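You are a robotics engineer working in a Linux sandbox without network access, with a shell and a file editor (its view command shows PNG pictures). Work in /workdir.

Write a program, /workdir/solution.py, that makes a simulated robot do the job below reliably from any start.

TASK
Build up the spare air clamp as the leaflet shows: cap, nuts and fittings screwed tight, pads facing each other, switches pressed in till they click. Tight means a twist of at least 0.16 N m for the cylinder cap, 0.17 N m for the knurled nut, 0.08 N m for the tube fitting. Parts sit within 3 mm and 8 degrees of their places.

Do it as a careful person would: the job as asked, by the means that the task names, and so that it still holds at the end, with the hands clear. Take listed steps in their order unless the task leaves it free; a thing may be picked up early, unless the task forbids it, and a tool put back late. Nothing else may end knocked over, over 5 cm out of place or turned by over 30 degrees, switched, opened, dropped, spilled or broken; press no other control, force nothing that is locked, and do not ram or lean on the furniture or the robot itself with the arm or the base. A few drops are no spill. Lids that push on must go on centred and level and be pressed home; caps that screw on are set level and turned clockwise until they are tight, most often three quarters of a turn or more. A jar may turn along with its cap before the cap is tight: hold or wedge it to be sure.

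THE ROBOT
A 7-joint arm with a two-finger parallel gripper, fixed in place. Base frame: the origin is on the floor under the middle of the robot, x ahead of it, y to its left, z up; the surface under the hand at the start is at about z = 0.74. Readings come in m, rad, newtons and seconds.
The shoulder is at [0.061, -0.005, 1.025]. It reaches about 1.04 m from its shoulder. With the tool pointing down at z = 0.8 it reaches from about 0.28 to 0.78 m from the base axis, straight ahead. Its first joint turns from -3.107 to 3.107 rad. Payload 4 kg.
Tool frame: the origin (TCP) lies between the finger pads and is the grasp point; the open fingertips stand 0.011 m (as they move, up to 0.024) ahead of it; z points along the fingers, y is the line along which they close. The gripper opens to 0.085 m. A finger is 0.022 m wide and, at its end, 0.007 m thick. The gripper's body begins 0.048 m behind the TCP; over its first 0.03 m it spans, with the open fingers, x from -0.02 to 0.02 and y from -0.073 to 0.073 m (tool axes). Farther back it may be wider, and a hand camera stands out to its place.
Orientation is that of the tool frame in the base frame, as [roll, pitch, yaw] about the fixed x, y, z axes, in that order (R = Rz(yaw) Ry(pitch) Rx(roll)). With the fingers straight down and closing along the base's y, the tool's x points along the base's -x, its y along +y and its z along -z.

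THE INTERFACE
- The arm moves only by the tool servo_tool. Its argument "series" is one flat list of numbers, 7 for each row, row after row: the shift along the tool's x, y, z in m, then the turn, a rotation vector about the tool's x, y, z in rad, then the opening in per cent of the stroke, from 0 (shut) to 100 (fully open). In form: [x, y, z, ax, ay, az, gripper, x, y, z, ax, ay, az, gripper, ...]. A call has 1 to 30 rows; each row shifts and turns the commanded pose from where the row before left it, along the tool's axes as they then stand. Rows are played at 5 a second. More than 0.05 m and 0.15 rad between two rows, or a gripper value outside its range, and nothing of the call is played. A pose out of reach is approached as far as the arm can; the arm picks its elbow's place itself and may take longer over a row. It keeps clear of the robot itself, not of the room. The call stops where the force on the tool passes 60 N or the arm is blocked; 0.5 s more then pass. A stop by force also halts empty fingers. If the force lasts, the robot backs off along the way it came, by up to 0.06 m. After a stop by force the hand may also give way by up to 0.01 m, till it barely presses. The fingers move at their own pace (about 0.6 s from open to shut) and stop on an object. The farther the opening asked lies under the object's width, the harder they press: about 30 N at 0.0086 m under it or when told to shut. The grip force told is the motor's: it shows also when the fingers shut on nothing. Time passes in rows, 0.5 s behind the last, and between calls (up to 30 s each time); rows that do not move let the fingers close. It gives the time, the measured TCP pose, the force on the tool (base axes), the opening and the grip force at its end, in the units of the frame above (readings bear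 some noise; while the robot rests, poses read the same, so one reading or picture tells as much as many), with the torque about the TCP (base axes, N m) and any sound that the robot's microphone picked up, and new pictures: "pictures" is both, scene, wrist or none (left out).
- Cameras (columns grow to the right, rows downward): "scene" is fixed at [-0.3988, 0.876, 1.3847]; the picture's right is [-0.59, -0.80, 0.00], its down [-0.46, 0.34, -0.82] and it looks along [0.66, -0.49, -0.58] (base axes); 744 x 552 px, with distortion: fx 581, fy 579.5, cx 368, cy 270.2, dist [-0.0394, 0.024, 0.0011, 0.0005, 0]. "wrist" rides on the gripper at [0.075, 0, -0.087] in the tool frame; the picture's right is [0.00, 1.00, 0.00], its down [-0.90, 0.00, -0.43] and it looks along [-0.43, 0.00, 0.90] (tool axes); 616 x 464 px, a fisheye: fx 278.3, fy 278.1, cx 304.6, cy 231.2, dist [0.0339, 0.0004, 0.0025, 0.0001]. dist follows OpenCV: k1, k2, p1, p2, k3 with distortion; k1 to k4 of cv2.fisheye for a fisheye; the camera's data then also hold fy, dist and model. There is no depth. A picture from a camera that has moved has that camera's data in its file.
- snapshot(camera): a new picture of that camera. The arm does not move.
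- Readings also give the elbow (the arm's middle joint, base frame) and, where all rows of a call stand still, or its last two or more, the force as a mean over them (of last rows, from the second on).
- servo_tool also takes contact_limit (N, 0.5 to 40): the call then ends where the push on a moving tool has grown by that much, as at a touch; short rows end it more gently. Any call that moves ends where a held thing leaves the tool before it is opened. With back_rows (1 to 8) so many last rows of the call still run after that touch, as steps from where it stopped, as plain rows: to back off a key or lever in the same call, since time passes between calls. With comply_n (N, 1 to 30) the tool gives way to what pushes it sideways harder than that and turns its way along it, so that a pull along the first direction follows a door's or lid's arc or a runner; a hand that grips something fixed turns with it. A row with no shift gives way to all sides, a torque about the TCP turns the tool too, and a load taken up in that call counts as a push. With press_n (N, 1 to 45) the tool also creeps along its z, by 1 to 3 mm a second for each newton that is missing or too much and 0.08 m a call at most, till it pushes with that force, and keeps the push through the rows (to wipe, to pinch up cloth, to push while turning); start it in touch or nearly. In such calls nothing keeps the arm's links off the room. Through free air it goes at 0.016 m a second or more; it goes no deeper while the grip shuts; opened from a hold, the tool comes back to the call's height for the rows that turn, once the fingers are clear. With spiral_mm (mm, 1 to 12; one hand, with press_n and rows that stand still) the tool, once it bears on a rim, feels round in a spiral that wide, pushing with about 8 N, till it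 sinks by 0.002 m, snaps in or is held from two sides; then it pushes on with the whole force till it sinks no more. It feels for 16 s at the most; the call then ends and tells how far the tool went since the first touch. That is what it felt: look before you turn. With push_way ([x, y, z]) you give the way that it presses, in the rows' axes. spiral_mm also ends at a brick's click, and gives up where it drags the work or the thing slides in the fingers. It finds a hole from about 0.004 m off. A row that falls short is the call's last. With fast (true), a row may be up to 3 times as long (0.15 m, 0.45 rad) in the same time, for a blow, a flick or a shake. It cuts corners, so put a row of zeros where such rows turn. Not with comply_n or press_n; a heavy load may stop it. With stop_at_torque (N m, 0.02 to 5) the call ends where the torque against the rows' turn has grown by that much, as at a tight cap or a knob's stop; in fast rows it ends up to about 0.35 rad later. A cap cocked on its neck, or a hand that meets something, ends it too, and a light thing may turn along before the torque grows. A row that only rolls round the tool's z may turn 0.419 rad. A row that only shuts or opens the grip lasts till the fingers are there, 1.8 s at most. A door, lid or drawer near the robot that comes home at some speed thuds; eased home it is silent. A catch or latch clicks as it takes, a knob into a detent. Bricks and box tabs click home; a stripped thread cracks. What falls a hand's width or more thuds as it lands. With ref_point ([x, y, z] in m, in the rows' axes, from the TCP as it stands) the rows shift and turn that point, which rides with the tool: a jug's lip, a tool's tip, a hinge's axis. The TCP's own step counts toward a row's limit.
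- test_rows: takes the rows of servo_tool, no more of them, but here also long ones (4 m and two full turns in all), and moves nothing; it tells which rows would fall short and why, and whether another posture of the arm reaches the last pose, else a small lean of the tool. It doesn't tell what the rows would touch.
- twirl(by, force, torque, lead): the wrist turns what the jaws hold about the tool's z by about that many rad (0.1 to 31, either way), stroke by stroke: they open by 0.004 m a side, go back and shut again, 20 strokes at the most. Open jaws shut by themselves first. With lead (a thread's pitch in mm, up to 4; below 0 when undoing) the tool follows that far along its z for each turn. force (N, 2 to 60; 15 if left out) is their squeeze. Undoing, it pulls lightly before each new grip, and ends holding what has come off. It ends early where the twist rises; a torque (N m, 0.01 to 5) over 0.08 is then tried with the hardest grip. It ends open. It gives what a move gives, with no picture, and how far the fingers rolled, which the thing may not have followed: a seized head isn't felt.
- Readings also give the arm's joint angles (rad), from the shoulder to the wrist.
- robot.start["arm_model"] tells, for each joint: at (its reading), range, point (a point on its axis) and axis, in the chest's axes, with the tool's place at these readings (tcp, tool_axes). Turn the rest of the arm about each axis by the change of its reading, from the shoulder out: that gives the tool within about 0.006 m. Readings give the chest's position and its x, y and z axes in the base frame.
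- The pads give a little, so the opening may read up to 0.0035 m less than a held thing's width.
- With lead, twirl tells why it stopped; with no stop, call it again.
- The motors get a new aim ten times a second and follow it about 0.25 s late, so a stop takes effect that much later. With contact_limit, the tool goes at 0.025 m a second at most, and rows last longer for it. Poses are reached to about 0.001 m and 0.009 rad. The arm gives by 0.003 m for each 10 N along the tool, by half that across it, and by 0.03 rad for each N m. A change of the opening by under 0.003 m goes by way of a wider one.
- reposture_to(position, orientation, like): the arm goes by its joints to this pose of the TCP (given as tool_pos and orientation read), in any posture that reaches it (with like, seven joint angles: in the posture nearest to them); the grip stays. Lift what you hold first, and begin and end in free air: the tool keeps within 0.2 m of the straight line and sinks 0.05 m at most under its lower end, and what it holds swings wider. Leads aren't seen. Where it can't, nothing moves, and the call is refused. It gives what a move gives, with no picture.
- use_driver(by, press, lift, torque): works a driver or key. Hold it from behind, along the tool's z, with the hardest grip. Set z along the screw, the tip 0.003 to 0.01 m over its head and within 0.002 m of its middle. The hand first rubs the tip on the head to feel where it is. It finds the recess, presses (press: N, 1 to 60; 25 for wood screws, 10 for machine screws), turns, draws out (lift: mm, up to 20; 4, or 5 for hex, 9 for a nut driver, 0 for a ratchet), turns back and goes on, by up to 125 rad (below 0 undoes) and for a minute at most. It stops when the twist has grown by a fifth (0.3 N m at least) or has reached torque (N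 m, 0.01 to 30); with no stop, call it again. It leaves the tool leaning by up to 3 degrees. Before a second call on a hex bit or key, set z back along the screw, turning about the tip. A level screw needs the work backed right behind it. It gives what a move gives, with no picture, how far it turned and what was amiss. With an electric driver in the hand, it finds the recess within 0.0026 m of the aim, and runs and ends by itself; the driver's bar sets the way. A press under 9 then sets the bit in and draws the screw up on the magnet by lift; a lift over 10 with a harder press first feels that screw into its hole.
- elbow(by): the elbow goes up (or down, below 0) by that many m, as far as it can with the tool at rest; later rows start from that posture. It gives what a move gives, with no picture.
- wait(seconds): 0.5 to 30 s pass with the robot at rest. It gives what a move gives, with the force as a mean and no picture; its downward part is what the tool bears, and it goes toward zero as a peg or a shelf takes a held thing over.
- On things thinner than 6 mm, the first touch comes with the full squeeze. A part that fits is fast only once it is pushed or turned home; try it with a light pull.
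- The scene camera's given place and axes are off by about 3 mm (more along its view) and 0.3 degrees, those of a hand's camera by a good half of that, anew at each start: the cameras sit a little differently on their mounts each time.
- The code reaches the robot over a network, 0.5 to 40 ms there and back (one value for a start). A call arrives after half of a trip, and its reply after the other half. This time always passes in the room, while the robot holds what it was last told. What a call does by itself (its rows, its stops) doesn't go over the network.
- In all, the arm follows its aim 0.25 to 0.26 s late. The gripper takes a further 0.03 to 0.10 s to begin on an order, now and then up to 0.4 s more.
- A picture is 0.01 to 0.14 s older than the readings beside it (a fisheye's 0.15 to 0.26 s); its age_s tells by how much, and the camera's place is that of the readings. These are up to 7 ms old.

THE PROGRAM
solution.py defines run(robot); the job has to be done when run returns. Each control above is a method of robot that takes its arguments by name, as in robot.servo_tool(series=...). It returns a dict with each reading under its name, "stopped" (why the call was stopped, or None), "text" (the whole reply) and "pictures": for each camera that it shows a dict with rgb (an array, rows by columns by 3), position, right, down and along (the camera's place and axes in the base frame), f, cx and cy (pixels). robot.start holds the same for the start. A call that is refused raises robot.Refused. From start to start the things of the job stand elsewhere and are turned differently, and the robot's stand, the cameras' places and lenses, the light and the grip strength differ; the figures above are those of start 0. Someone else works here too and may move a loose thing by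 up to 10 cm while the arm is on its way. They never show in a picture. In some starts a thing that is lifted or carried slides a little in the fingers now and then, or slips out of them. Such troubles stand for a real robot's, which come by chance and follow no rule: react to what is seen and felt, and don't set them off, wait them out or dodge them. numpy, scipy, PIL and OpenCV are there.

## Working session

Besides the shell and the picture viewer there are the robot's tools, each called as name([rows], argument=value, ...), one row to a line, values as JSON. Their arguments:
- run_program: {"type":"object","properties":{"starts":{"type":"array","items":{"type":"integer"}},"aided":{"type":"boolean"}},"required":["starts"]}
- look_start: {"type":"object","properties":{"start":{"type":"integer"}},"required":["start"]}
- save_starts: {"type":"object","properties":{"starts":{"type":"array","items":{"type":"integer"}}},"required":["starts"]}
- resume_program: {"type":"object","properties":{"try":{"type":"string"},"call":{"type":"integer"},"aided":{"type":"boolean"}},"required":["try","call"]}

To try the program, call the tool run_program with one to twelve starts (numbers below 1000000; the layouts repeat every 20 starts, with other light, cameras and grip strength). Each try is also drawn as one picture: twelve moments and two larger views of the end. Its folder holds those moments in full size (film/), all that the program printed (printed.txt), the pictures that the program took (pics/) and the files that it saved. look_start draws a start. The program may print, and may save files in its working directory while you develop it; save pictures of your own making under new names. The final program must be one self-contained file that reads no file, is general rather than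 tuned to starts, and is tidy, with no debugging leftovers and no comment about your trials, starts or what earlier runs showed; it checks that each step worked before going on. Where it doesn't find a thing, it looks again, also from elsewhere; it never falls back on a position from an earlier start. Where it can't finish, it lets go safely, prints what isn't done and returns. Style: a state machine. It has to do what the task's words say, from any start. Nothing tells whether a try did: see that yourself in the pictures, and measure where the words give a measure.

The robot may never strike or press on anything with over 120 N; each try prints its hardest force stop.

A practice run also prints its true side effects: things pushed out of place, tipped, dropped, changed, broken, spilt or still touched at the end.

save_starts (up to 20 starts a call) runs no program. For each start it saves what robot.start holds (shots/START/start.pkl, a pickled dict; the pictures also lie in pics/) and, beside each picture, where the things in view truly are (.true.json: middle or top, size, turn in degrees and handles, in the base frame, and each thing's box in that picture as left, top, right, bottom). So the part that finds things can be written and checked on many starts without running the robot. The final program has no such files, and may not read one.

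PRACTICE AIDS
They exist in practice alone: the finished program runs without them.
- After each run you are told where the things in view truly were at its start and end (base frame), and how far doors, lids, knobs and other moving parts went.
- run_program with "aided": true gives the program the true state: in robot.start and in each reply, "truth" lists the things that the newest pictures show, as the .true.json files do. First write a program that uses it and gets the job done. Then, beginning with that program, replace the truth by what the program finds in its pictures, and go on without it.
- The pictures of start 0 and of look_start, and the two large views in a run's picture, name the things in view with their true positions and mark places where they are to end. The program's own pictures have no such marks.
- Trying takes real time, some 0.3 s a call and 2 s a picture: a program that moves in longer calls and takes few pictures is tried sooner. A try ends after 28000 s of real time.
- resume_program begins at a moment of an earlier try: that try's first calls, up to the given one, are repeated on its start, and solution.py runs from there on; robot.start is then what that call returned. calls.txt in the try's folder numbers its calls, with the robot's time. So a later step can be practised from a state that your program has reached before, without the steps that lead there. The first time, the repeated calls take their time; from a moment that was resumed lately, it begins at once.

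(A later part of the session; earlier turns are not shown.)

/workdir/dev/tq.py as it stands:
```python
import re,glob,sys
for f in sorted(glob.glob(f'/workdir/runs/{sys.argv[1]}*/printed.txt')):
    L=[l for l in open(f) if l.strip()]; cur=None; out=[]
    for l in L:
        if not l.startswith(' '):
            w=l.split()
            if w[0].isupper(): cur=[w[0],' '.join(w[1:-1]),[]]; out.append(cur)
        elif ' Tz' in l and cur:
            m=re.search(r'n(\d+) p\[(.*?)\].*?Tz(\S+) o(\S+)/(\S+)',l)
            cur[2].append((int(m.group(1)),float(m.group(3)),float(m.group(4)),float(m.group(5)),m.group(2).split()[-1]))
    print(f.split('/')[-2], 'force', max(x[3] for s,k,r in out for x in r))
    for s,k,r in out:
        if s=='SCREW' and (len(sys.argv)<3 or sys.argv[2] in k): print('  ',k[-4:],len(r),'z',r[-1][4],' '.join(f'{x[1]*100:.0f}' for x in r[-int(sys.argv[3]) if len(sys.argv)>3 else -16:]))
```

```bash
cd /workdir; cat src/p4_arm.py src/p5_bench.py; cat dev/h.py dev/a1.py
```

```text
# ---------------------------------------------------------------- the arm

SHOULDER = np.array([0.061, -0.005, 1.025])
UPPER_ARM, FOREARM, HAND = 0.4208, 0.3185, 0.3095
FULL_SPAN = 0.73
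CAMERA = np.array([0.075, 0, -0.087])
STROKE = 0.085
ROLL_LIMIT = 2.7


def facing(heading, lean=0.0):
    """The axes of a tool that points down, leaning towards the heading, which is the way its camera looks."""
    return turn(UP * heading) @ turn(-LEFT * lean) @ POSE_DOWN


def tilt_and_heading(T):
    tilt = swing(-UP, T[:3, 2])
    return tilt, yaw_of(turn(-tilt) @ T[:3, :3] @ POSE_DOWN)


def azimuth(position):
    return np.arctan2(position[1] - SHOULDER[1], position[0] - SHOULDER[0])


def posture(T):
    """With the elbow up: how far the wrist is from the shoulder and from its axis, its bend and its roll."""
    wrist = T[:3, 3] - HAND * T[:3, 2] - SHOULDER
    span, radius = length(wrist), length(wrist[:2])
    cosine = (span ** 2 + FOREARM ** 2 - UPPER_ARM ** 2) / (2 * span * FOREARM)
    slope = np.arctan2(wrist[2], radius) - np.arccos(np.clip(cosine, -1, 1))
    forearm = np.array([*(np.cos(slope) * wrist[:2] / radius), np.sin(slope)])
    hinge = np.cross(forearm, T[:3, 2])
    return span, radius, np.arccos(forearm @ T[:3, 2]), np.arctan2(hinge @ T[:3, 0], -hinge @ T[:3, 1])


def reachable(T):
    span, radius, bend, roll = posture(T)
    return 0.3 < span < FULL_SPAN and radius > 0.25 and 0.35 < bend < 1.93 and abs(roll) < ROLL_LIMIT


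def raised(T, by):
    """The pose, higher up by so much, and tilted about the TCP if the arm would be too short otherwise."""
    T = shifted(T, UP * by)
    side = turn(UP * azimuth(T[:3, 3])) @ LEFT
    tilted = (turned(T, -side * tilt * DEG, T[:3, 3]) for tilt in range(20))
    return next((one for one in tilted if posture(one)[0] < FULL_SPAN), T)


def lookout(spot, heading, height):
    """A pose with the camera this high over the spot, tilted as far as it takes to reach it, or None."""
    upright = pose(spot + UP * height, facing(heading)) @ pose(-CAMERA)
    side = turn(UP * azimuth(spot)) @ LEFT
    tilted = (turned(upright, side * tilt * DEG, spot) for tilt in sorted(range(-40, 41, 4), key=abs))
    return next((T for T in tilted if reachable(T) and posture(T)[0] < 0.69), None)


def between(A, B, step, roll=None):
    """Poses from A to B, a row apart: straight, or round the robot if the wrist's roll at A is given."""
    (tilt_a, heading_a), (tilt_b, heading_b) = tilt_and_heading(A), tilt_and_heading(B)
    a, b = A[:3, 3], B[:3, 3]
    spin, sweep = wrap(heading_b - heading_a), 0.0
    if roll is not None:
        sweep = wrap(azimuth(b) - azimuth(a))
        spin += 2 * np.pi * round((posture(B)[3] - roll + sweep - spin) / (2 * np.pi))
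    b = SHOULDER + turn(-UP * sweep) @ (b - SHOULDER)
    way = np.hypot(length(b - a), sweep * max(length((a - SHOULDER)[:2]), length((b - SHOULDER)[:2])))
    count = max(1, int(np.ceil(max(way / step, (abs(spin) + length(tilt_b - tilt_a)) / 0.145) - 0.01)))
    return [pose(SHOULDER + turn(UP * sweep * u) @ (a + u * (b - a) - SHOULDER),
                 turn(tilt_a + u * (tilt_b - tilt_a)) @ facing(heading_a + u * spin))
            for u in np.arange(1, count + 1) / count]


class Arm:
    """Keeps the last readings, the commanded pose (aim) and the commanded opening (width)."""

    def __init__(self, robot):
        self.robot = robot
        self.reply = robot.start
        self.aim = self.tool
        self.clicked = False
        self.width = min(self.opening, STROKE)
        self.camera = inverse(self.tool) @ place_of(robot.start['pictures']['wrist'])

    @property
    def tool(self):
        return pose(self.reply['tool_pos'], Rotation.from_euler('xyz', self.reply['orientation']).as_matrix())

    @property
    def opening(self):
        return self.reply['opening']

    @property
    def roll(self):
        """The wrist's roll as posture tells it, in the turn where the last joint stands."""
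        joint = self.reply['joint angles'][6]
        return joint + wrap(posture(self.aim)[3] - joint)

    def play(self, steps, **options):
        """Runs through (pose, width) steps, in shifts of whole tenths of a mm. Tells whether it got to the end."""
        for first in range(0, len(steps), 30):
            poses, series = [self.aim], []
            for T, self.width in steps[first:first + 30]:
                move = inverse(poses[-1]) @ T
                shift = np.round(move[:3, 3], 4)
                poses.append(pose(apply(poses[-1], shift), T[:3, :3]))
                series += [*shift, *turn_of(move[:3, :3]), np.clip(100 * self.width / STROKE, 0, 100)]
            self.reply = self.robot.servo_tool(series=[float(x) for x in series], pictures='none', **options)
            self.aim = poses[-1]
            self.clicked |= any(sound in self.reply['text'] for sound in ('snap', 'click'))
            if self.reply['stopped'] or 'out of reach' in self.reply['text']:
                self.aim = self.halted(poses)
                return False
        return True

    def halted(self, poses):
        """The commanded pose after a stop: the measured one, or as far along the rows as the tool got."""
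        if 'now the measured one' in self.reply['text']:
            return self.tool
        here = self.tool[:3, 3]
        options = []
        for A, B in zip(poses, poses[1:]):
            way = B[:3, 3] - A[:3, 3]
            options.append(shifted(A, way * np.clip((here - A[:3, 3]) @ way / (way @ way + 1e-12), 0, 1)))
        aim = min(options, key=lambda T: length(T[:3, 3] - here))
        astray = length(aim[:3, 3] - here) > 4 * MM or length(turn_of(aim[:3, :3].T @ self.tool[:3, :3])) > 0.04
        return self.tool if astray else aim

    def follow(self, poses, width=None, **options):
        return self.play([(T, self.width if width is None else width) for T in poses], **options)

    def move(self, target, step=20 * MM, **options):
        return self.follow(between(self.aim, target, step), **options)

    def shift(self, by, step=20 * MM, **options):
        return self.move(shifted(self.aim, by), step, **options)

    def descend(self, target, stages, limit, point=(0, 0, 0)):
        """Comes down to the target in stages of (height, row length), and tells whether it met nothing.

        After each stage the aim is trimmed by how far the point, given in the tool's frame, is off.
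        """
        trim = np.zeros(3)
        for height, step in stages:
            goal = shifted(target, UP * height * MM)
            if not self.move(shifted(goal, trim), step * MM, contact_limit=limit):
                return False
            trim += 0.7 * (apply(goal, point) - apply(self.tool, point))
        return True

    def grip(self, width):
        self.follow([self.aim], width)

    def rest(self):
        self.reply = self.robot.wait(seconds=0.5)

    def look(self, camera='wrist'):
        if camera == 'scene':
            picture = self.robot.snapshot(camera=camera)['pictures'][camera]
            return View(picture, place_of(picture))
        self.rest()
        picture = self.robot.snapshot(camera=camera)['pictures'][camera]
        return View(picture, self.tool @ self.camera, hand(self.tool, self.opening))

    def unfold(self):
        """Brings a shoulder that leans backward into the usual posture, high above the bench."""
        if self.reply['joint angles'][1] >= 0:
            return
        bearing = azimuth(self.aim[:3, 3])
        high = SHOULDER + turn(UP * bearing) @ (0.33, 0, 0.1)
        self.move(pose(high, self.aim[:3, :3]), 45 * MM)
        target = pose(high, facing(bearing + np.pi / 2))
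        try:
            self.reply = self.robot.reposture_to(
                position=high.tolist(), orientation=Rotation.from_matrix(target[:3, :3]).as_euler('xyz').tolist(),
                like=[bearing, 0.15, 0, 1.5, 0, 1.5, posture(target)[3]])
            self.aim = target
        except self.robot.Refused:
            pass


# ---------------------------------------------------------------- planning

HOVER = 75 * MM
ROOM = 12 * MM
LEANS = np.arange(-60, 46, 7.5) * DEG
SKEWS = np.arange(-30, 31, 15) * DEG
PROBE = Shape(rods=[(0, 0, 2, 0, 10, '')], step=10)


def tool_for(T, grip, side=1, lean=0.0, edge=0):
    """The tool's pose to take a part at T. With edge at 1 or -1 a corner of the pads takes it."""
    axis = side * T[:3, :3] @ grip.axis
    on_pads = (6.5 * MM * edge, 0, fingertip(grip.width) - (6 - 1.5 * abs(edge)) * MM)
    return pose(apply(T, grip.point), facing(np.arctan2(-axis[0], axis[1]), lean)) @ pose(-np.array(on_pads))


@dataclass
class Seat:
    """The place of a part on the clamp. The hand is free to turn a round part by arc to either side."""
    kind: Kind
    pose: np.ndarray
    arc: float = 0.0

    @property
    def first_stroke(self):
        return min(self.arc, 0.6) if self.kind.thread else 0.0

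    def at(self, height, yaw=0.0):
        """The part's pose with its foot at this height over the table, in mm."""
        return self.pose @ flat(0, 0, (height - self.kind.seated) * MM, yaw)

    def bears(self, thing):
        """Whether the thing stands in or on the seat."""
        return thing.upright and length((thing.pose - self.pose)[:2, 3]) < 3 * MM

    def is_filled_by(self, thing):
        return bool(thing) and self.bears(thing) and abs((thing.pose - self.pose)[2, 3]) < 3.5 * MM


@dataclass
class Grasp:
    """A way to pick up a thing. hold is the thing's pose in the tool's frame.

    goal is the thing as it is to be set down, if it can't be fitted from this hold.
    """
    thing: Thing
    grip: Grip
    tool: np.ndarray
    hold: np.ndarray
    opening: float
    cost: float
    goal: Thing = None


class Bench:
    """What is known of the table: the clamp, the leaflet, the mat's outline, the loose and the fitted things."""

    def __init__(self, clamp):
        self.clamp, self.leaflet, self.mat = clamp, None, None
        self.loose, self.fitted = [], {}

    def bodies(self, *but):
        return [body for body in (self.clamp, self.leaflet, *self.fitted.values(), *self.loose)
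                if body and body not in but]

    def room(self, tool, width, load=None, but=None):
        """How near the hand and its load come to anything on the table."""
        others = self.bodies(but)
        gap = hand(tool, width).gap(others)
        return Body(load.shape, tool @ load.pose).gap(others, gap) if load else gap

    def search(self, views, centre, half, cell, kinds):
        """Things of these kinds that the views show and that aren't known yet."""
        known = self.bodies(self.leaflet)
        return find_things(lay_out(views, centre, half, cell, self.mat, self.leaflet, known), kinds, known)

    def take_stock(self, views, kinds, wide):
        """Finds the leaflet, the mat within wide of the clamp, and the loose things of these kinds."""
        centre = self.clamp.pose[:3, 3]
        plans = [Plan(view, centre, 0.5, 3 * MM) for view in views]
        self.leaflet = find_leaflet(plans, self.clamp) or self.leaflet
        self.mat = mat_outline(plans, self.clamp, wide)
        seen = [settle(views, thing, self.bodies(thing)) for thing in self.loose]
        self.loose = [thing for thing in seen if thing.score > 0.5]
        missing = Counter(kinds) - Counter(thing.kind for thing in self.loose)
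        self.loose += self.search(views, centre, 0.5, 2 * MM, list(missing.elements()))

    def refresh(self, view, centre, target=None):
        """Brings the loose things round the centre up to date. Returns the target as it now stands, if it is seen."""
        missing, renewed = [], {}
        for thing in list(self.loose):
            if thing.kind is RACK or length((thing.middle - centre)[:2]) > 170 * MM:
                continue
            cover = self.bodies(thing)
            if thing is target or in_sight(view, thing, cover):
                self.loose.remove(thing)
                seen = polish([view], settle([view], thing, cover), cover)
                if thing is target and thing.kind is PAD and abs(thing.down[0]) < 0.5:
                    seen = right_way_round(view, seen, cover)
                if seen.score > 0.45:
                    renewed[thing] = seen
                    self.loose.append(seen)
                else:
                    missing.append(thing)
        found = self.search([view], centre, 0.22, 1.5 * MM, [thing.kind for thing in missing]) if missing else []
        for thing in missing:
            alike = [other for other in found if other.kind is thing.kind]
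            if alike:
                renewed[thing] = min(alike, key=lambda other: length(other.middle - thing.middle))
                found.remove(renewed[thing])
            if alike or thing is not target:
                self.loose.append(renewed.get(thing, thing))
        return renewed.get(target)

    def seat(self, kind, index):
        x, y, yaw = kind.seats[index]
        T = self.clamp.pose @ flat(x * MM, y * MM, kind.seated * MM, yaw * DEG)
        if kind is PAD:
            T = self.fitted[JAW, index].pose @ inverse(self.seat(JAW, index).pose) @ T
        if not kind.round:
            return Seat(kind, T)
        grip, runs = kind.grips[0], [[]]
        for heading in azimuth(T[:3, 3]) + np.arange(40, 321, 5) * DEG:
            tool = tool_for(flat(*T[:3, 3], heading) @ pose(UP * MM * (0 if kind.thread else kind.home - kind.seated)), grip)
            if reachable(tool) and self.room(tool, grip.width + 8 * MM) > 2 * MM:
                runs[-1].append(heading)
            else:
                runs.append([])
        run = max(runs, key=len) or [yaw_of(T) + np.pi / 2]
        return Seat(kind, flat(*T[:3, 3], np.mean(run)), np.ptp(run) / 2)

    def route(self, start, roll, goal, width, load=None):
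        """Poses from start to goal that keep clear of everything, or None."""
        def clear(poses, room):
            return all(0.25 < posture(T)[0] < FULL_SPAN + 5 * MM and self.room(T, width, load) >= room for T in poses)

        def high(poses):
            bodies = [body for T in poses for body in (hand(T, width), load and Body(load.shape, T @ load.pose))]
            return min(body.bottom for body in bodies if body) > TABLE + 58 * MM

        def via(T, height, pull):
            return raised(shifted(T, turn(UP * azimuth(T[:3, 3])) @ (-pull, 0, 0)), height - T[2, 3])

        top = max(start[2, 3], goal[2, 3])
        vias = [(start, goal)] + [(via(start, top + rise, pull), via(goal, top + rise, pull))
                                  for pull, rise in product((0, 0.05, 0.1), (0, 0.03, 0.06, 0.1))]
        near = 0.7 * min(ROOM, self.room(start, width, load), self.room(goal, width, load))
        for a, b in vias:
            across = between(a, b, ROOM, roll)
            if high(across) and clear(across, ROOM) and clear(between(start, a, ROOM) + between(b, goal, ROOM), near):
                legs = between(start, a, 30 * MM), between(a, b, 40 * MM, roll), between(b, goal, 25 * MM)
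                return [*legs[0], a, *legs[1], b, *legs[2]]
        return None

    def grasp(self, thing, T, grip, side, lean, skew):
        """A way to take the thing, seen as standing at T, or None. The fingers turn it by skew as they shut."""
        T = turned(T, UP * skew, apply(T, grip.point))
        for edge, spare in product(grip.edges, np.array((16, 8)) * MM + abs(skew) * 24 * MM):
            tool = tool_for(T, grip, side, lean, edge)
            lacking = TABLE + 1.5 * MM - hand(tool, grip.width).bottom
            tool = shifted(tool, UP * max(lacking, 0))
            if lacking > 3 * MM or not (reachable(tool) and reachable(shifted(tool, UP * 30 * MM))):
                continue
            room = self.room(tool, grip.width + spare, but=thing)
            if room > 1.5 * MM and hand(tool, grip.width + spare).gap([thing]) > 1 * MM:
                cost = ((3 * MM / room) ** 2 + 4 * MM / spare + abs(lean) + 6 * abs(skew) + 0.3 * abs(edge) + 0.5 * (side < 0)
                        + 0.1 * abs(posture(tool)[3]))
                return Grasp(thing, grip, tool, inverse(tool) @ T, grip.width + spare, cost)
        return None

    def grasps(self, thing, grips, leans, skews=(0,)):
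        """The ways to take the thing with these grips, leans and skews, the best first."""
        spins = thing.kind.spins if abs(thing.down[2]) > 0.99 else 1
        poses = [thing.pose @ flat(0, 0, 0, 2 * np.pi * spin / spins) for spin in range(spins)]
        sides, skews = (SIDES, skews) if spins <= 2 else ((1,), (0,))
        found = [self.grasp(thing, T, grip, *way) for T, grip, *way in product(poses, grips, sides, leans, skews)
                 if abs(T[2, :3] @ grip.axis) < 0.1]
        return sorted(filter(None, found), key=lambda grasp: grasp.cost)

    def suits(self, seat, hold, but):
        """Whether a part in this hold can be brought home."""
        kind = seat.kind
        width = kind.grips[0].width + 8 * MM
        tools = [seat.at(kind.home, yaw) @ inverse(hold) for yaw in (0, -seat.first_stroke)]
        return (all(reachable(tool) and self.room(tool, width, but=but) > 1.5 * MM for tool in tools)
                and reachable(seat.at(kind.rim + 15) @ inverse(hold)))

    def on_seat(self, view, seat, heights):
        """The part as the view shows it in its seat, with its foot at about one of these heights, or None."""
        cover = [Body(CLAMP.shape, shifted(self.clamp.pose, -UP * 2 * MM)), *self.fitted.values()]
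        things = [Thing.of(seat.kind, seat.at(height)) for height in heights]
        if seat.kind is JAW:
            things = [settle([view], thing, cover) for thing in things]
        seen = max((locate_on_seat(view, thing, cover) for thing in things), key=lambda thing: thing.score)
        colour, _ = likeness([Plan(view, seen.middle, 0.22, 1.5 * MM)], seen)
        return seen if seen.score + colour / 2 > seat.kind.sure else None

    def spots(self, thing):
        """A few free places on the mat to set the thing down, well within reach."""
        rated = []
        for x, y in product(np.arange(-200, 121, 40) * MM, np.arange(-280, 281, 40) * MM):
            spot = apply(self.clamp.pose, (x, y, 0))
            inside = cv2.pointPolygonTest(np.float32(self.mat / MM), spot[:2] / MM, True) * MM
            room = min(inside, Body(PROBE, pose(spot)).gap(self.bodies(thing), 80 * MM))
            if room > thing.shape.radius + 12 * MM:
                far = abs(length((spot - SHOULDER)[:2]) - 0.52)
                rated.append((0.3 * far + 0.05 * length(spot - thing.middle) - room, spot))
        spots = []
        for _, spot in sorted(rated, key=lambda pair: pair[0]):
            if all(length(spot - other) > 70 * MM for other in spots):
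                spots.append(spot)
        return spots[:4]

    def goals(self, thing, hold, width, rests, spots):
        """The thing as it could be set down from this hold, in these ways to rest, at these spots."""
        for down, spot, bearing in product(rests, spots, (180, 135, 225, 90, 270, 45, 315, 0)):
            way = hold[:3, :3] @ down
            if abs(way[1]) > 0.1:
                continue
            T = pose(axes=facing(azimuth(spot) + bearing * DEG, np.arctan2(way[0], way[2]))) @ hold
            body = Body(thing.shape, T)
            T = shifted(T, spot - (*body.middle[:2], body.bottom))
            tool = T @ inverse(hold)
            if (reachable(tool) and reachable(shifted(tool, UP * HOVER)) and hand(tool, width).bottom > TABLE - 1.5 * MM
                    and self.room(tool, width + 12 * MM, but=thing) > 8 * MM):
                yield Thing.of(thing.kind, T)

    def plan(self, thing, seat, moves, spots):
        """The first grasp of a way to bring the thing home that sets it down this often on the way, or None."""
        kind = thing.kind
        if moves == 0:
            grasps = (grasp for lean in (0, 3, 8, 15, 25) if thing.upright
                      for grasp in self.grasps(thing, kind.grips[:1], {-lean * DEG, lean * DEG}))
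            return next((grasp for grasp in grasps if self.suits(seat, grasp.hold, thing)), None)
        rests = kind.rests[:1] if moves == 1 else kind.rests
        options = (replace(grasp, goal=goal)
                   for grasp in self.grasps(thing, kind.grips, LEANS, SKEWS)
                   for goal in islice(self.goals(thing, grasp.hold, grasp.grip.width, rests, spots), 3))
        return next((grasp for grasp in islice(options, 12)
                     if self.without(thing).plan(grasp.goal, seat, moves - 1, spots)), None)

    def without(self, thing):
        bench = copy(self)
        bench.loose = [other for other in self.loose if other is not thing]
        return bench

    def choose(self, things, seat):
        """The easiest grasp that helps to bring one of these things home, or None."""
        for moves in range(3):
            plans = [self.plan(thing, seat, moves, self.spots(thing) if moves else ()) for thing in things]
            if any(plans):
                return min(filter(None, plans), key=lambda grasp: grasp.cost)
        return None




# ================= dev harness =================
import pickle, time
np.set_printoptions(precision=1, suppress=True, linewidth=250)
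J = None; NS = [0]
def _rel(T):
    if J is None or J.bench is None: return T[:3, 3] * 1000
    return apply(inverse(J.bench.clamp.pose), T[:3, 3]) * 1000
def _extra(r):
    known = ('t:', 'tool_pos', 'orientation', 'ft_', 'opening', 'finger_force', 'joint angles', 'elbow', 'chest', 'joints allow', 'truth', 'mean force')
    return ' | '.join(l for l in r['text'].split('\n') if l and not l.startswith(known)).replace("the force on the tool changed by as much as was asked; the commanded pose now lies on the row's line, as far along as the tool got", 'TOUCH')[:300]
_play = Arm.play
def play(self, steps, **k):
    ok = _play(self, steps, **k); r = self.reply
    foot = f" foot{_rel(self.tool @ J.load.pose)}" if J and J.load else ''
    print(f"    t{r['t']:.0f} n{len(steps)} p{_rel(self.tool)}{foot} e{(self.tool - self.aim)[:3, 3] * 1000} F{r['ft_force']} Tz{r['ft_torque'][2]} o{r['opening'] * 1000:.1f}/{r['finger_force']} {_extra(r)}")
    return ok
Arm.play = play
_look = Arm.look
def look(self, camera='wrist'):
    snap = self.robot.snapshot; got = []
    class R:
        def __getattr__(s, n): return getattr(robot, n)
        def snapshot(s, **k): got.append(snap(**k)); return got[-1]
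    robot = self.robot; self.robot = R()
    try: v = _look(self, camera)
    finally: self.robot = robot
    d = dict(got[0]['pictures'][camera]); b = J.bench
    pk = lambda t: t and (getattr(getattr(t, 'kind', None), 'name', None), t.pose)
    d.update(tool=self.tool, opening=self.opening, camera=self.camera, truth=got[0].get('truth'), state=J.now, todo=[(k.name, i) for k, i in J.todo[:1]], load=pk(J.load), t=self.reply['t'],
             clamp=b and b.clamp.pose, leaflet=b and b.leaflet and b.leaflet.pose, mat=b and b.mat, loose=b and [pk(t) for t in b.loose], fitted=b and [pk(t) for t in b.fitted.values()], seat=J.seat and J.seat.pose,
             point=J.grasp and J.grasp.grip.point, target=J.grasp and pk(J.grasp.thing))
    pickle.dump(d, open(f'snap{NS[0]:03d}.pkl', 'wb')); print(f'    snap {NS[0]}'); NS[0] += 1
    return v
Arm.look = look
_ll = locate_load
def locate_load(view, tool, load, *a):
    r = _ll(view, tool, load, *a)
    print(f"  LOAD {load.kind.name} shift {(r.pose - load.pose)[0, 3] * 1000:.1f} score {r.score:.2f}")
    return r
_ls = Bench.on_seat
def on_seat(self, view, seat, *a):
    r = _ls(self, view, seat, *a); print(f"  SEAT {seat.kind.name} at" + (f"{_rel(r.pose)} yaw {wrap(yaw_of(r.pose) - yaw_of(J.seat.pose)) / DEG:.1f} score {r.score:.2f}" if r else ' NOT'))
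    return r
Bench.on_seat = on_seat
_rf = Bench.refresh
def refresh(self, view, centre, target=None):
    r = _rf(self, view, centre, target)
    if target: print(f"  SEEN {target.kind.name} " + (f"moved{(r.middle - target.middle) * 1000} score {r.score:.2f}" if r else 'NOT'))
    return r
Bench.refresh = refresh
_step = Job.step
def step(self, state):
    global J; J = self; self.now = state.name; t = time.process_time()
    k = self.todo[0] if self.todo else None
    print(f"{state.name} {k and k[0].name} t{self.arm.reply['t']:.0f}")
    n = _step(self, state)
    if state is State.SURVEY: print('  FOUND', self.bench.clamp.score, [(x.kind.name, _rel(pose(x.middle)).round().tolist(), round(x.score, 2)) for x in self.bench.loose])
    if state is State.APPROACH and self.grasp: g = self.grasp; print(f"  GRASP{_rel(g.tool)} lean {np.arctan2(-g.tool[2, 0], -g.tool[2, 2]) / DEG:.0f} open {g.opening * 1000:.0f} cost {g.cost:.1f} goal {g.goal and _rel(g.goal.pose)}")
    return n
Job.step = step
_run = run
def run(robot):
    try: _run(robot)
    except Exception:
        import traceback; print(traceback.format_exc()); print('CRASH')
    print('\n' * 3000)
exec(open('/workdir/dev/env.py').read())
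KIND = {k.name: k for k in (*PARTS, RACK)}
def runsnaps(run): return [(f, pickle.load(open(f, 'rb'))) for f in sorted(glob.glob(f'/workdir/runs/{run}snap*.pkl' if run[-1] == '/' else f'/workdir/runs/{run}*/snap*.pkl'))]
def th(p): return p and Thing.of(KIND[p[0]], p[1])
def vw(d): return View(d, d['tool'] @ d['camera'], hand(d['tool'], d['opening']))
def bench_from(d):
    b = Bench(Thing.of(CLAMP, d['clamp'])); b.leaflet = d['leaflet'] is not None and Body(LEAFLET, d['leaflet']) or None; b.mat = d['mat']
    b.loose = [th(p) for p in d['loose']]; keys = [(k, i) for k in PARTS for i in range(len(k.seats))]; b.fitted = {k: th(p) for k, p in zip(keys, d['fitted'])}
    return b
def truth_near(d, kind, p):
    c = [t for t in d['truth'] or [] if NAMES.get(t['name']) is kind and 'centre' in t]
    return min(c, key=lambda t: length(np.array(t['centre']) - p), default=None)
def tag(f): return f.split('/')[-2][:3] + '.' + f.split('/')[-2].split('start')[1] + '.' + f[-6:-4]
```

```bash
cd /workdir; cat dev/env.py; for s in 1 39 2 4 8 11 15 16; do echo "== $s"; grep -v '^$' runs/023_start$s/printed.txt | grep -v '^    \|^  LOAD\|^  SEEN\|^  FOUND\|^  GRASP\|^APPROACH\|^PICK\|^ALIGN\|^RECOVER\|^INSERT\|^RELEASE\|^CHECK\|^SCREW\|^  SEAT\|^SET_DOWN' | sed 's/ is missing or out of reach; looking again./ missing/; s/align: the .* has left the fingers/lost/; s/^SURVEY.*/SV/; s/^CHOOSE.*//; s/^INSPECT.*/INS/' | grep -v '^$' | tr '\n' ';' | cut -c1-1800; echo; done
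```

```text
import glob, json, pickle, time, sys
exec('\n'.join(open(f).read() for f in sorted(glob.glob('/workdir/src/p*.py'))))
sys.path.insert(0, '/workdir/dev')
from util import load, tile, virt
np.set_printoptions(precision=2, suppress=True, linewidth=200)
NAMES = {'brass piston': PISTON, 'piston spring': SPRING, 'cylinder cap': CAP, 'clamp jaw': JAW, 'knurled nut': NUT, 'grip pad': PAD, 'tube fitting': FITTING, 'reed switch': SWITCH}
def start(n): return pickle.load(open(f'/workdir/shots/{n}/start.pkl', 'rb'))
def truth(n):
    out = []
    for c in ('scene', 'wrist'):
        for t in json.load(open(f'/workdir/shots/{n}/pics/000_{c}.true.json'))['things']:
            if not any(t['name'] == o['name'] and t.get('centre') == o.get('centre') for o in out): out.append(t)
    return out
def overlay(view, bodies, centre=None, half=None, n=500, scale=1):
    im = np.clip(view.rgb[..., ::-1], 0, 255).astype(np.uint8).copy()
    if centre is None:
        im = cv2.resize(im, None, fx=scale, fy=scale, interpolation=cv2.INTER_CUBIC)
        pr = lambda P: (view.project(P) + 0.5) * scale - 0.5
    else:
        c = np.array(centre, float); z = unit(c - view.eye); x = view.place[:3, 0]; x = unit(x - z * (x @ z)); y = np.cross(z, x); D = length(c - view.eye)
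        u, v = np.meshgrid(np.linspace(-half, half, n), np.linspace(-half, half, n))
        uv = view.project(c + u[..., None] * x + v[..., None] * y).astype(np.float32)
        im = cv2.remap(im, uv[..., 0], uv[..., 1], cv2.INTER_CUBIC)
        def pr(P):
            d = P - view.eye; return (np.stack([d @ x, d @ y], -1) * (D / (d @ z))[:, None] / half + 1) * (n - 1) / 2
    for b in bodies:
        pts, _, tr = b.shape.outline(apply(inverse(b.pose), view.eye))
        for p in pr(apply(b.pose, pts[tr > 0])):
            if np.abs(p).max() < 5000: cv2.circle(im, (int(round(p[0])), int(round(p[1]))), 0, (255, 0, 255), -1)
    return im
def snaps(n):
    return load(f'01[78]_start{n}/') if False else [pickle.load(open(f, 'rb')) for f in sorted(glob.glob(f'/workdir/runs/01[78]_start{n}/snap*.pkl'))]
def tool_of(r): return pose(r['tool_pos'], Rotation.from_euler('xyz', r['orientation']).as_matrix())
def camera0(n): s = start(n); return inverse(tool_of(s)) @ place_of(s['pictures']['wrist'])
def view_of(d, camera=None): return View(d, place_of(d) if camera is None else d['tool'] @ camera, hand(d['tool'], d['opening']))
== 1
FIND_CLAMP piston t0;SV;pick: the piston has left the fingers;SV;  DROP piston at [ 0.  0. 74.];lost;SV;INS;pick: the fingers missed the piston;SV;skipped piston;  DROP spring at [ 0. -0. 94.];lost;SV;INS;skipped spring;  DROP cylinder cap at [ 0.  0. 86.];lost;SV;INS;skipped cylinder cap;  DROP jaw at [ 0. 62. 88.];lost;SV;INS;skipped jaw;  DROP jaw at [ 11.7 -31.8  86.9];lost;SV;skipped jaw;  DROP tube fitting at [-65.7 -35.   74. ];lost;SV;INS;skipped tube fitting;  DROP tube fitting at [-62.2 -32.   74. ];lost;SV;insert: the tube fitting does not slide in;insert: the tube fitting does not slide in;  DROP reed switch at [-70.  -75.5  77.7];lost;SV;skipped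 reed switch;PARK None t957;The air clamp is built up.;

== 39
FIND_CLAMP piston t0;SV;  DROP piston at [  3.4  61.1 104.8];lost;SV;  DROP spring at [-28.7 -21.2  89.5];lost;SV;skipped spring;pick: the fingers missed the cylinder cap;SV;  DROP cylinder cap at [   9.9 -110.6   85.7];lost;SV;TIGHTEN cylinder cap t492;  DROP jaw at [-80.9  76.   80. ];lost;SV;  DROP jaw at [-10.8 -11.3 118. ];lost;SV;The jaw is not where it was; looking again.;SV;INS;skipped jaw;  DROP knurled nut at [ 10.6  43.4 118. ];lost;SV;TIGHTEN knurled nut t1008;  DROP grip pad at [ -23.2 -126.3   91.2];lost;SV;  DROP tube fitting at [-89.4  28.7  74.5];lost;SV;TIGHTEN tube fitting t1302;pick: the hand did not get there;SV;pick: the hand did not get there;SV;pick: the hand did not get there;SV;pick: the hand did not get there;SV;skipped tube fitting;  DROP reed switch at [ 38.8  19.  108.8];lost;SV;insert: the reed switch does not slide in;pick: the fingers missed the reed switch;SV;skipped reed switch;skipped reed switch;PARK None t1845;The air clamp is built up.;

== 2
FIND_CLAMP piston t0;SV;  DROP piston at [ 0.  0. 74.];lost;SV;INS;skipped piston;  DROP spring at [ 9.6 61.8 89.2];lost;SV;INS;skipped spring;  DROP cylinder cap at [-37.6  63.   83.1];lost;SV;skipped cylinder cap;  DROP jaw at [-21.6  88.7  85.4];lost;SV;insert: the jaw does not slide in;insert: the jaw does not slide in;insert: the jaw does not slide in;skipped jaw;  DROP jaw at [  0. -62.  88.];lost;SV;skipped jaw;  DROP tube fitting at [-62.2  32.   61.4];lost;SV;INS;skipped tube fitting;  DROP tube fitting at [-68.9 -63.4  74.8];lost;SV;INS;skipped tube fitting;  DROP reed switch at [ 5.4  1.7 77.3];lost;SV;INS;skipped reed switch;  DROP reed switch at [-59.7 -74.2  76.6];lost;SV;INS;skipped reed switch;PARK None t989;The air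 clamp is built up.;

== 4
FIND_CLAMP piston t0;SV;  DROP piston at [-89.3  65.7  74.7];lost;SV;  DROP spring at [ 26.7 -69.4  84.4];lost;SV;pick: the fingers missed the spring;SV;skipped spring;  DROP cylinder cap at [ 0.  0. 94.];lost;SV;INS;skipped cylinder cap;  DROP jaw at [ 0. 62. 88.];lost;SV;INS;skipped jaw;  DROP jaw at [  2.8  -9.7 118. ];lost;SV;  DROP knurled nut at [  0. -78.  88.];lost;SV;pick: the fingers missed the knurled nut;SV;  DROP grip pad at [  0. -35. 120.];lost;SV;  DROP tube fitting at [ -62.8 -119.2   76.8];lost;SV;INS;skipped tube fitting;  DROP tube fitting at [-62.2 -32.   76.1];lost;SV;INS;skipped tube fitting;  DROP reed switch at [38.8 19.  90.2];lost;SV;skipped reed switch;PARK None t997;The air clamp is built up.;

== 8
FIND_CLAMP piston t0;SV;  DROP piston at [31.8 11.  74.3];lost;SV;pick: the piston has left the fingers;SV;  DROP spring at [-32.6  70.   89.8];lost;SV;INS;skipped spring;  DROP cylinder cap at [70.  69.3 88.1];lost;SV;TIGHTEN cylinder cap t409;  DROP jaw at [ 23.1 118.4  84.2];lost;SV;  DROP jaw at [  3.8 -40.3 118. ];lost;SV;pick: the jaw has left the fingers;SV;insert: the jaw does not slide in;pick: the knurled nut has left the fingers;SV;  DROP knurled nut at [ 0. 78. 88.];lost;SV;INS;skipped knurled nut;  DROP knurled nut at [ -91.6 -127.1   82.4];lost;SV;  DROP grip pad at [ -9.9 -31.3 120. ];lost;SV;The grip pad is not where it was; looking again.;SV;INS;The grip pad is not where it was; looking again.;SV;skipped grip pad;skipped grip pad;  DROP tube fitting at [-38.8   7.4 135.8];lost;SV;INS;skipped tube fitting;  DROP tube fitting at [  67.5 -101.3  135.8];lost;SV;  DROP reed switch at [ 38.8  19.  137.5];lost;SV;skipped reed switch;PARK None t1436;The air clamp is built up.;

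== 11
FIND_CLAMP piston t0;SV;  DROP piston at [ 0.  0. 74.];lost;SV;INS;skipped piston;  DROP spring at [ 0. -0. 94.];lost;SV;INS;  DROP cylinder cap at [39.3 59.8 82.3];lost;SV;skipped cylinder cap;pick: the jaw has left the fingers;SV;  DROP jaw at [ 11.4 179.5  80.2];lost;SV;insert: the jaw does not slide in;insert: the jaw does not slide in;skipped jaw;  DROP jaw at [-51.6 113.9  88. ];lost;SV;  DROP knurled nut at [  0. -78.  88.];lost;SV;insert: the knurled nut does not slide in;insert: the knurled nut does not slide in;insert: the knurled nut does not slide in;skipped knurled nut;  DROP grip pad at [-23.  -91.9 111. ];lost;SV;  DROP tube fitting at [-52.5  43.6  74.8];lost;SV;INS;skipped tube fitting;set_down: the hand did not get there;  DROP tube fitting at [-62.8   0.1  74.4];lost;SV;skipped tube fitting;  DROP reed switch at [-13.5 -32.5 137.3];lost;SV;skipped reed switch;PARK None t1421;The air clamp is built up.;

== 15
FIND_CLAMP piston t0;SV;  DROP piston at [-0. -0. 74.];lost;SV;  DROP spring at [17.7 18.6 89.4];lost;SV;insert: the spring does not slide in;  DROP cylinder cap at [-43.6  52.   87.5];lost;SV;TIGHTEN cylinder cap t589;  DROP jaw at [15.1 94.4 85.7];lost;SV;INS;skipped jaw;skipped jaw;  DROP tube fitting at [-62.2  32.  105.1];lost;SV;INS;skipped tube fitting;  DROP tube fitting at [-62.2 -32.   62.2];lost;SV;INS;skipped tube fitting;  DROP reed switch at [ 38.8  19.  108.2];lost;SV;  DROP reed switch at [ 38.8 -19.   66. ];lost;SV;pick: the hand did not get there;SV;pick: the fingers missed the reed switch;SV;skipped reed switch;PARK None t1184;The air clamp is built up.;

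== 16
FIND_CLAMP piston t0;SV;  DROP piston at [-23.7  29.2  74.1];lost;SV;  DROP spring at [18.8 25.3 90.2];lost;SV;insert: the spring does not slide in;pick: the fingers missed the spring;SV;pick: the fingers missed the spring;SV;skipped spring;  DROP cylinder cap at [-85.7 128.4  85.7];lost;SV;TIGHTEN cylinder cap t503;  DROP jaw at [ -2.  126.7  83.1];lost;SV;lost;SV;  DROP jaw at [-75.2  13.2  88. ];lost;SV;insert: the jaw does not slide in;  DROP knurled nut at [ -2.5  26.8 118. ];lost;SV;TIGHTEN knurled nut t1273;  DROP knurled nut at [-17.4 -60.6 118. ];lost;SV;INS;skipped knurled nut;  DROP grip pad at [  55.8 -164.3  120. ];lost;SV;pick: the fingers missed the grip pad;SV;skipped grip pad;  DROP tube fitting at [ -63.3 -154.8   76. ];lost;SV;TIGHTEN tube fitting t1735;  DROP tube fitting at [-62.5 -67.   75. ];lost;SV;skipped tube fitting;  DROP reed switch at [ 38.8  19.  120. ];lost;SV;skipped reed switch;PARK None t1948;The air clamp is built up.;
```

```bash
cd /workdir; sed -i "s/if s=='SCREW' and/if s==(sys.argv[4] if len(sys.argv)>4 else 'SCREW') and/" dev/tq.py; python3 dev/tq.py 023 "" 30 TIGHTEN; tail -c 4000 runs/023_start11/printed.txt | grep -v '^$' | tail; grep -v '^$' runs/023_start11/printed.txt | tail -12 | cut -c1-250
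```

```text
023_start1 force 23.7
023_start11 force 44.5
023_start15 force 24.7
    cap 6 z 74.2 -1 21 5 -1 0 6
023_start16 force 41.7
    cap 6 z 73.7 -5 19 21 1 -1 5
    nut 6 z 83.3 2 2 5 -15 -10 -23
   ting 4 z 58.5 1 -10 7 -7
023_start2 force 39.6
023_start39 force 23.6
    cap 6 z 73.6 -2 23 8 0 0 -4
    nut 18 z 84. -2 0 -2 22 12 23 -4 19 -2 17 2 19 2 12 15 2 5 1
   ting 8 z 59. 1 14 6 9 -1 -2 2 -9
023_start4 force 45.5
023_start8 force 40.4
    cap 4 z 73.6 0 -15 2 -6
    t1416 n2 p[-130.2 -155.9   25.9] e[2.3 0.  0.4] F[0.5, -0.2, -0.6] Tz-0.03 o35.6/0.0 
    t1417 n1 p[-130.2 -155.9   25.9] e[2.3 0.  0.4] F[-0.6, 0.0, -0.9] Tz0.02 o9.4/43.9 
    t1418 n1 p[-130.2 -155.9   25.9] e[ 2.3  0.  -0. ] F[-1.0, -0.6, -0.3] Tz0.04 o8.8/44.0 
    t1419 n1 p[-130.4 -155.9   27.2] e[ 2.2 -0.1  1.3] F[0.1, -0.3, 0.3] Tz-0.02 o16.6/0.1 
    t1421 n7 p[-131.2 -155.9  102.8] e[ 1.6 -0.7  1.9] F[0.0, -0.9, 0.7] Tz0.03 o16.6/0.1 
CHOOSE reed switch t1421
skipped reed switch
PARK None t1421
    t1424 n10 p[-130.7 -154.5  250.9] e[1.  0.6 0.9] F[-1.1, -0.2, 0.4] Tz0.01 o16.6/0.1 
The air clamp is built up.
    t1414 n4 p[-129.1 -156.    36.2] e[ 2.5 -0.1  0.4] F[0.7, 1.2, -0.5] Tz0.02 o35.6/0.1 
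    t1416 n4 p[-130.3 -155.8   27.9] e[ 2.2 -0.1 -0.3] F[-0.2, -1.0, 0.2] Tz0.0 o35.6/0.0 
    t1416 n2 p[-130.2 -155.9   25.9] e[2.3 0.  0.4] F[0.5, -0.2, -0.6] Tz-0.03 o35.6/0.0 
    t1417 n1 p[-130.2 -155.9   25.9] e[2.3 0.  0.4] F[-0.6, 0.0, -0.9] Tz0.02 o9.4/43.9 
    t1418 n1 p[-130.2 -155.9   25.9] e[ 2.3  0.  -0. ] F[-1.0, -0.6, -0.3] Tz0.04 o8.8/44.0 
    t1419 n1 p[-130.4 -155.9   27.2] e[ 2.2 -0.1  1.3] F[0.1, -0.3, 0.3] Tz-0.02 o16.6/0.1 
    t1421 n7 p[-131.2 -155.9  102.8] e[ 1.6 -0.7  1.9] F[0.0, -0.9, 0.7] Tz0.03 o16.6/0.1 
CHOOSE reed switch t1421
skipped reed switch
PARK None t1421
    t1424 n10 p[-130.7 -154.5  250.9] e[1.  0.6 0.9] F[-1.1, -0.2, 0.4] Tz0.01 o16.6/0.1 
The air clamp is built up.
```

```bash
cd /workdir; for s in 39 16 8; do echo == $s; grep -v '^$' runs/023_start$s/printed.txt | awk '/^TIGHTEN/{p=1} /^RELEASE/{p=0} p' | sed 's/foot\[[^]]*\]//; s/ e\[[^]]*\]//; s/the torque grew by as much as was asked/TQ/' | cut -c1-200; done
```

```text
== 39
TIGHTEN cylinder cap t492
    t495 n5 p[ 0.  -0.1 73. ]  F[2.0, -0.3, 0.2] Tz-0.02 o45.7/22.2 
    t497 n7 p[-1.  -0.3 72.8]  F[1.8, -2.4, 0.3] Tz0.23 o44.2/21.0 
    t500 n6 p[-0.4 -0.5 72.5]  F[2.0, -0.5, 0.0] Tz0.08 o45.0/22.5 
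    t501 n7 p[-0.5 -0.5 72.5]  F[-0.2, -0.2, 0.0] Tz0.0 o45.0/22.8 stopped in row 2: the torque grew by the amount asked; the commanded pose is now the measured one
    t504 n4 p[ 0.4  0.8 73.8]  F[3.6, -0.3, 0.0] Tz0.0 o45.5/22.8 
    t505 n7 p[ 0.1 -0.2 73.6]  F[-0.5, -1.2, -0.2] Tz-0.04 o44.8/20.9 stopped in row 3: the torque grew by the amount asked; the commanded pose is now the measured one
TIGHTEN knurled nut t1008
    t1010 n5 p[-0.1 78.3 83.3]  F[-1.1, -0.7, 0.0] Tz-0.02 o23.5/22.7 
    t1012 n7 p[-0.  78.2 83.1]  F[1.0, -1.0, -0.5] Tz0.0 o23.5/22.6 
    t1015 n6 p[-0.2 78.4 83.8]  F[-1.4, -0.8, 1.3] Tz-0.02 o23.5/22.7 
    t1018 n7 p[ 0.2 78.4 83.4]  F[1.2, 0.5, 0.6] Tz0.22 o23.2/22.6 
    t1021 n6 p[-0.1 78.3 83. ]  F[-0.9, -0.4, 0.4] Tz0.12 o23.2/22.6 
    t1024 n7 p[ 0.6 79.2 82.9]  F[2.8, 0.0, -0.3] Tz0.23 o23.2/22.4 
    t1026 n6 p[ 0.1 78.  83.5]  F[-1.6, -0.8, 0.0] Tz-0.04 o23.2/23.0 
    t1029 n7 p[ 0.2 77.8 83.2]  F[2.0, -0.2, -0.4] Tz0.19 o23.2/22.3 
    t1032 n6 p[-0.  78.3 83.1]  F[0.4, 0.5, 0.8] Tz-0.02 o23.7/22.5 
    t1034 n7 p[ 0.4 78.5 83.6]  F[2.6, -0.1, 0.3] Tz0.17 o23.1/22.6 
    t1037 n6 p[-0.1 78.1 83.5]  F[1.7, 0.8, 0.6] Tz0.02 o23.7/23.1 
    t1040 n7 p[-0.4 77.6 83.5]  F[0.7, -2.1, 0.2] Tz0.19 o23.4/22.8 
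    t1043 n6 p[-0.3 78.4 83. ]  F[0.0, -1.6, 0.7] Tz0.02 o23.8/22.9 
    t1046 n7 p[-0.2 77.7 83.5]  F[1.9, -1.0, -0.3] Tz0.12 o23.3/22.4 
    t1048 n6 p[-0.  77.9 83.8]  F[-1.4, -1.1, 1.0] Tz0.15 o23.6/23.3 
    t1050 n7 p[ 0.1 78.7 83.5]  F[1.1, -0.1, -0.1] Tz0.02 o23.6/23.0 stopped in row 5: the torque grew by the amount asked; the commanded pose is now the measured one
    t1053 n5 p[-0.  78.4 84.2]  F[0.4, 1.3, -0.3] Tz0.05 o23.6/22.8 
    t1055 n7 p[ 0.2 78.5 84. ]  F[-0.6, 0.9, 0.1] Tz0.01 o23.6/22.5 stopped in row 6: the torque grew by the amount asked; the commanded pose is now the measured one
TIGHTEN tube fitting t1302
    t1304 n4 p[-61.9  32.1  58.7]  F[0.4, 0.2, 0.6] Tz0.01 o16.5/22.5 
    t1306 n7 p[-62.9  32.4  58.7]  F[1.6, 2.7, 0.3] Tz0.14 o16.5/22.8 
    t1309 n6 p[-62.4  31.8  58.9]  F[0.2, -1.0, 0.8] Tz0.06 o16.5/23.2 
    t1313 n7 p[-62.8  32.5  58.5]  F[0.0, 0.1, -0.1] Tz0.09 o16.5/23.0 
    t1316 n6 p[-63.1  31.5  58.7]  F[1.2, -1.9, 0.4] Tz-0.01 o16.5/22.3 
    t1317 n7 p[-63.3  31.5  58.7]  F[0.0, -1.6, 0.4] Tz-0.02 o16.5/22.9 stopped in row 2: the torque grew by the amount asked; the commanded pose is now the measured one
    t1319 n4 p[-60.8  32.8  58.9]  F[1.5, -2.5, 0.7] Tz0.02 o16.5/22.5 
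    t1320 n7 p[-61.9  32.2  59. ]  F[-1.1, -1.9, 0.1] Tz-0.09 o16.5/22.8 stopped in row 2: the torque grew by the amount asked; the commanded pose is now the measured one
== 16
TIGHTEN cylinder cap t503
    t506 n5 p[ 0.   0.4 74.1]  F[-2.1, 0.5, 1.3] Tz-0.05 o45.8/40.9 
    t509 n7 p[ 0.9 -0.  73.5]  F[0.2, 1.8, -0.5] Tz0.19 o44.9/36.8 
    t512 n6 p[ 0.3  0.6 73.5]  F[-2.5, 2.1, 0.3] Tz0.21 o44.9/40.0 
    t513 n7 p[ 0.2  0.5 73.4]  F[-1.5, 1.3, 0.7] Tz0.01 o44.9/40.6 stopped in row 3: the torque grew by the amount asked; the commanded pose is now the measured one
    t515 n4 p[-0.6 -0.6 73.7]  F[1.2, 0.4, -0.3] Tz-0.01 o45.1/40.5 
    t516 n7 p[-0.7 -0.6 73.7]  F[-0.3, 0.3, -0.2] Tz0.05 o44.5/38.2 stopped in row 3: the torque grew by the amount asked; the commanded pose is now the measured one
TIGHTEN knurled nut t1273
    t1276 n5 p[-0.4 78.5 83. ]  F[0.4, -0.1, 0.1] Tz0.02 o23.6/40.8 
    t1278 n7 p[ 0.1 78.5 82.9]  F[0.3, -0.9, -0.4] Tz0.02 o23.6/40.8 
    t1281 n6 p[-0.4 78.3 84.6]  F[3.0, 0.9, 1.0] Tz0.05 o24.0/41.1 
    t1284 n7 p[-0.3 78.1 84.5]  F[0.7, 0.1, 0.1] Tz-0.15 o23.1/40.7 stopped in row 6: the torque grew by the amount asked; the commanded pose is now the measured one
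    t1287 n5 p[-0.1 78.3 83.6]  F[1.8, 2.0, -1.2] Tz-0.1 o24.2/40.9 
    t1288 n7 p[-0.1 78.5 83.3]  F[-0.4, 0.0, 1.5] Tz-0.23 o23.3/40.6 stopped in row 3: the torque grew by the amount asked; the commanded pose is now the measured one
TIGHTEN tube fitting t1735
    t1737 n4 p[-62.2  31.8  59.2]  F[-2.7, 1.6, 0.2] Tz0.01 o16.7/40.8 
    t1739 n7 p[-61.6  31.8  59. ]  F[0.4, -0.1, 0.6] Tz-0.1 o16.7/41.0 stopped in row 7: the torque grew by the amount asked; the commanded pose is now the measured one
    t1742 n6 p[-62.4  31.9  58.7]  F[-0.5, -1.4, -0.3] Tz0.07 o16.7/40.8 
    t1743 n7 p[-61.8  32.3  58.5]  F[0.8, -0.6, 0.0] Tz-0.07 o16.7/41.2 stopped in row 3: the torque grew by the amount asked; the commanded pose is now the measured one
== 8
TIGHTEN cylinder cap t409
    t412 n5 p[ 0.3  0.2 73.9]  F[2.7, 0.5, 0.0] Tz0.0 o45.7/39.4 
    t414 n7 p[ 0.2 -0.2 73.7]  F[1.1, -0.4, -0.8] Tz-0.15 o45.7/39.6 stopped in row 7: the torque grew by the amount asked; the commanded pose is now the measured one
    t417 n6 p[-0.4 -0.  73.5]  F[-0.6, 0.4, -0.5] Tz0.02 o45.3/39.0 
    t418 n7 p[-0.1  0.1 73.6]  F[-0.1, 0.1, 0.1] Tz-0.06 o44.5/37.5 stopped in row 3: the torque grew by the amount asked; the commanded pose is now the measured one
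```

```bash
cd /workdir; ls runs/023_start39 | grep -v snap
```

```text
calls.txt
film
film.png
pics
printed.txt
solution.py
```

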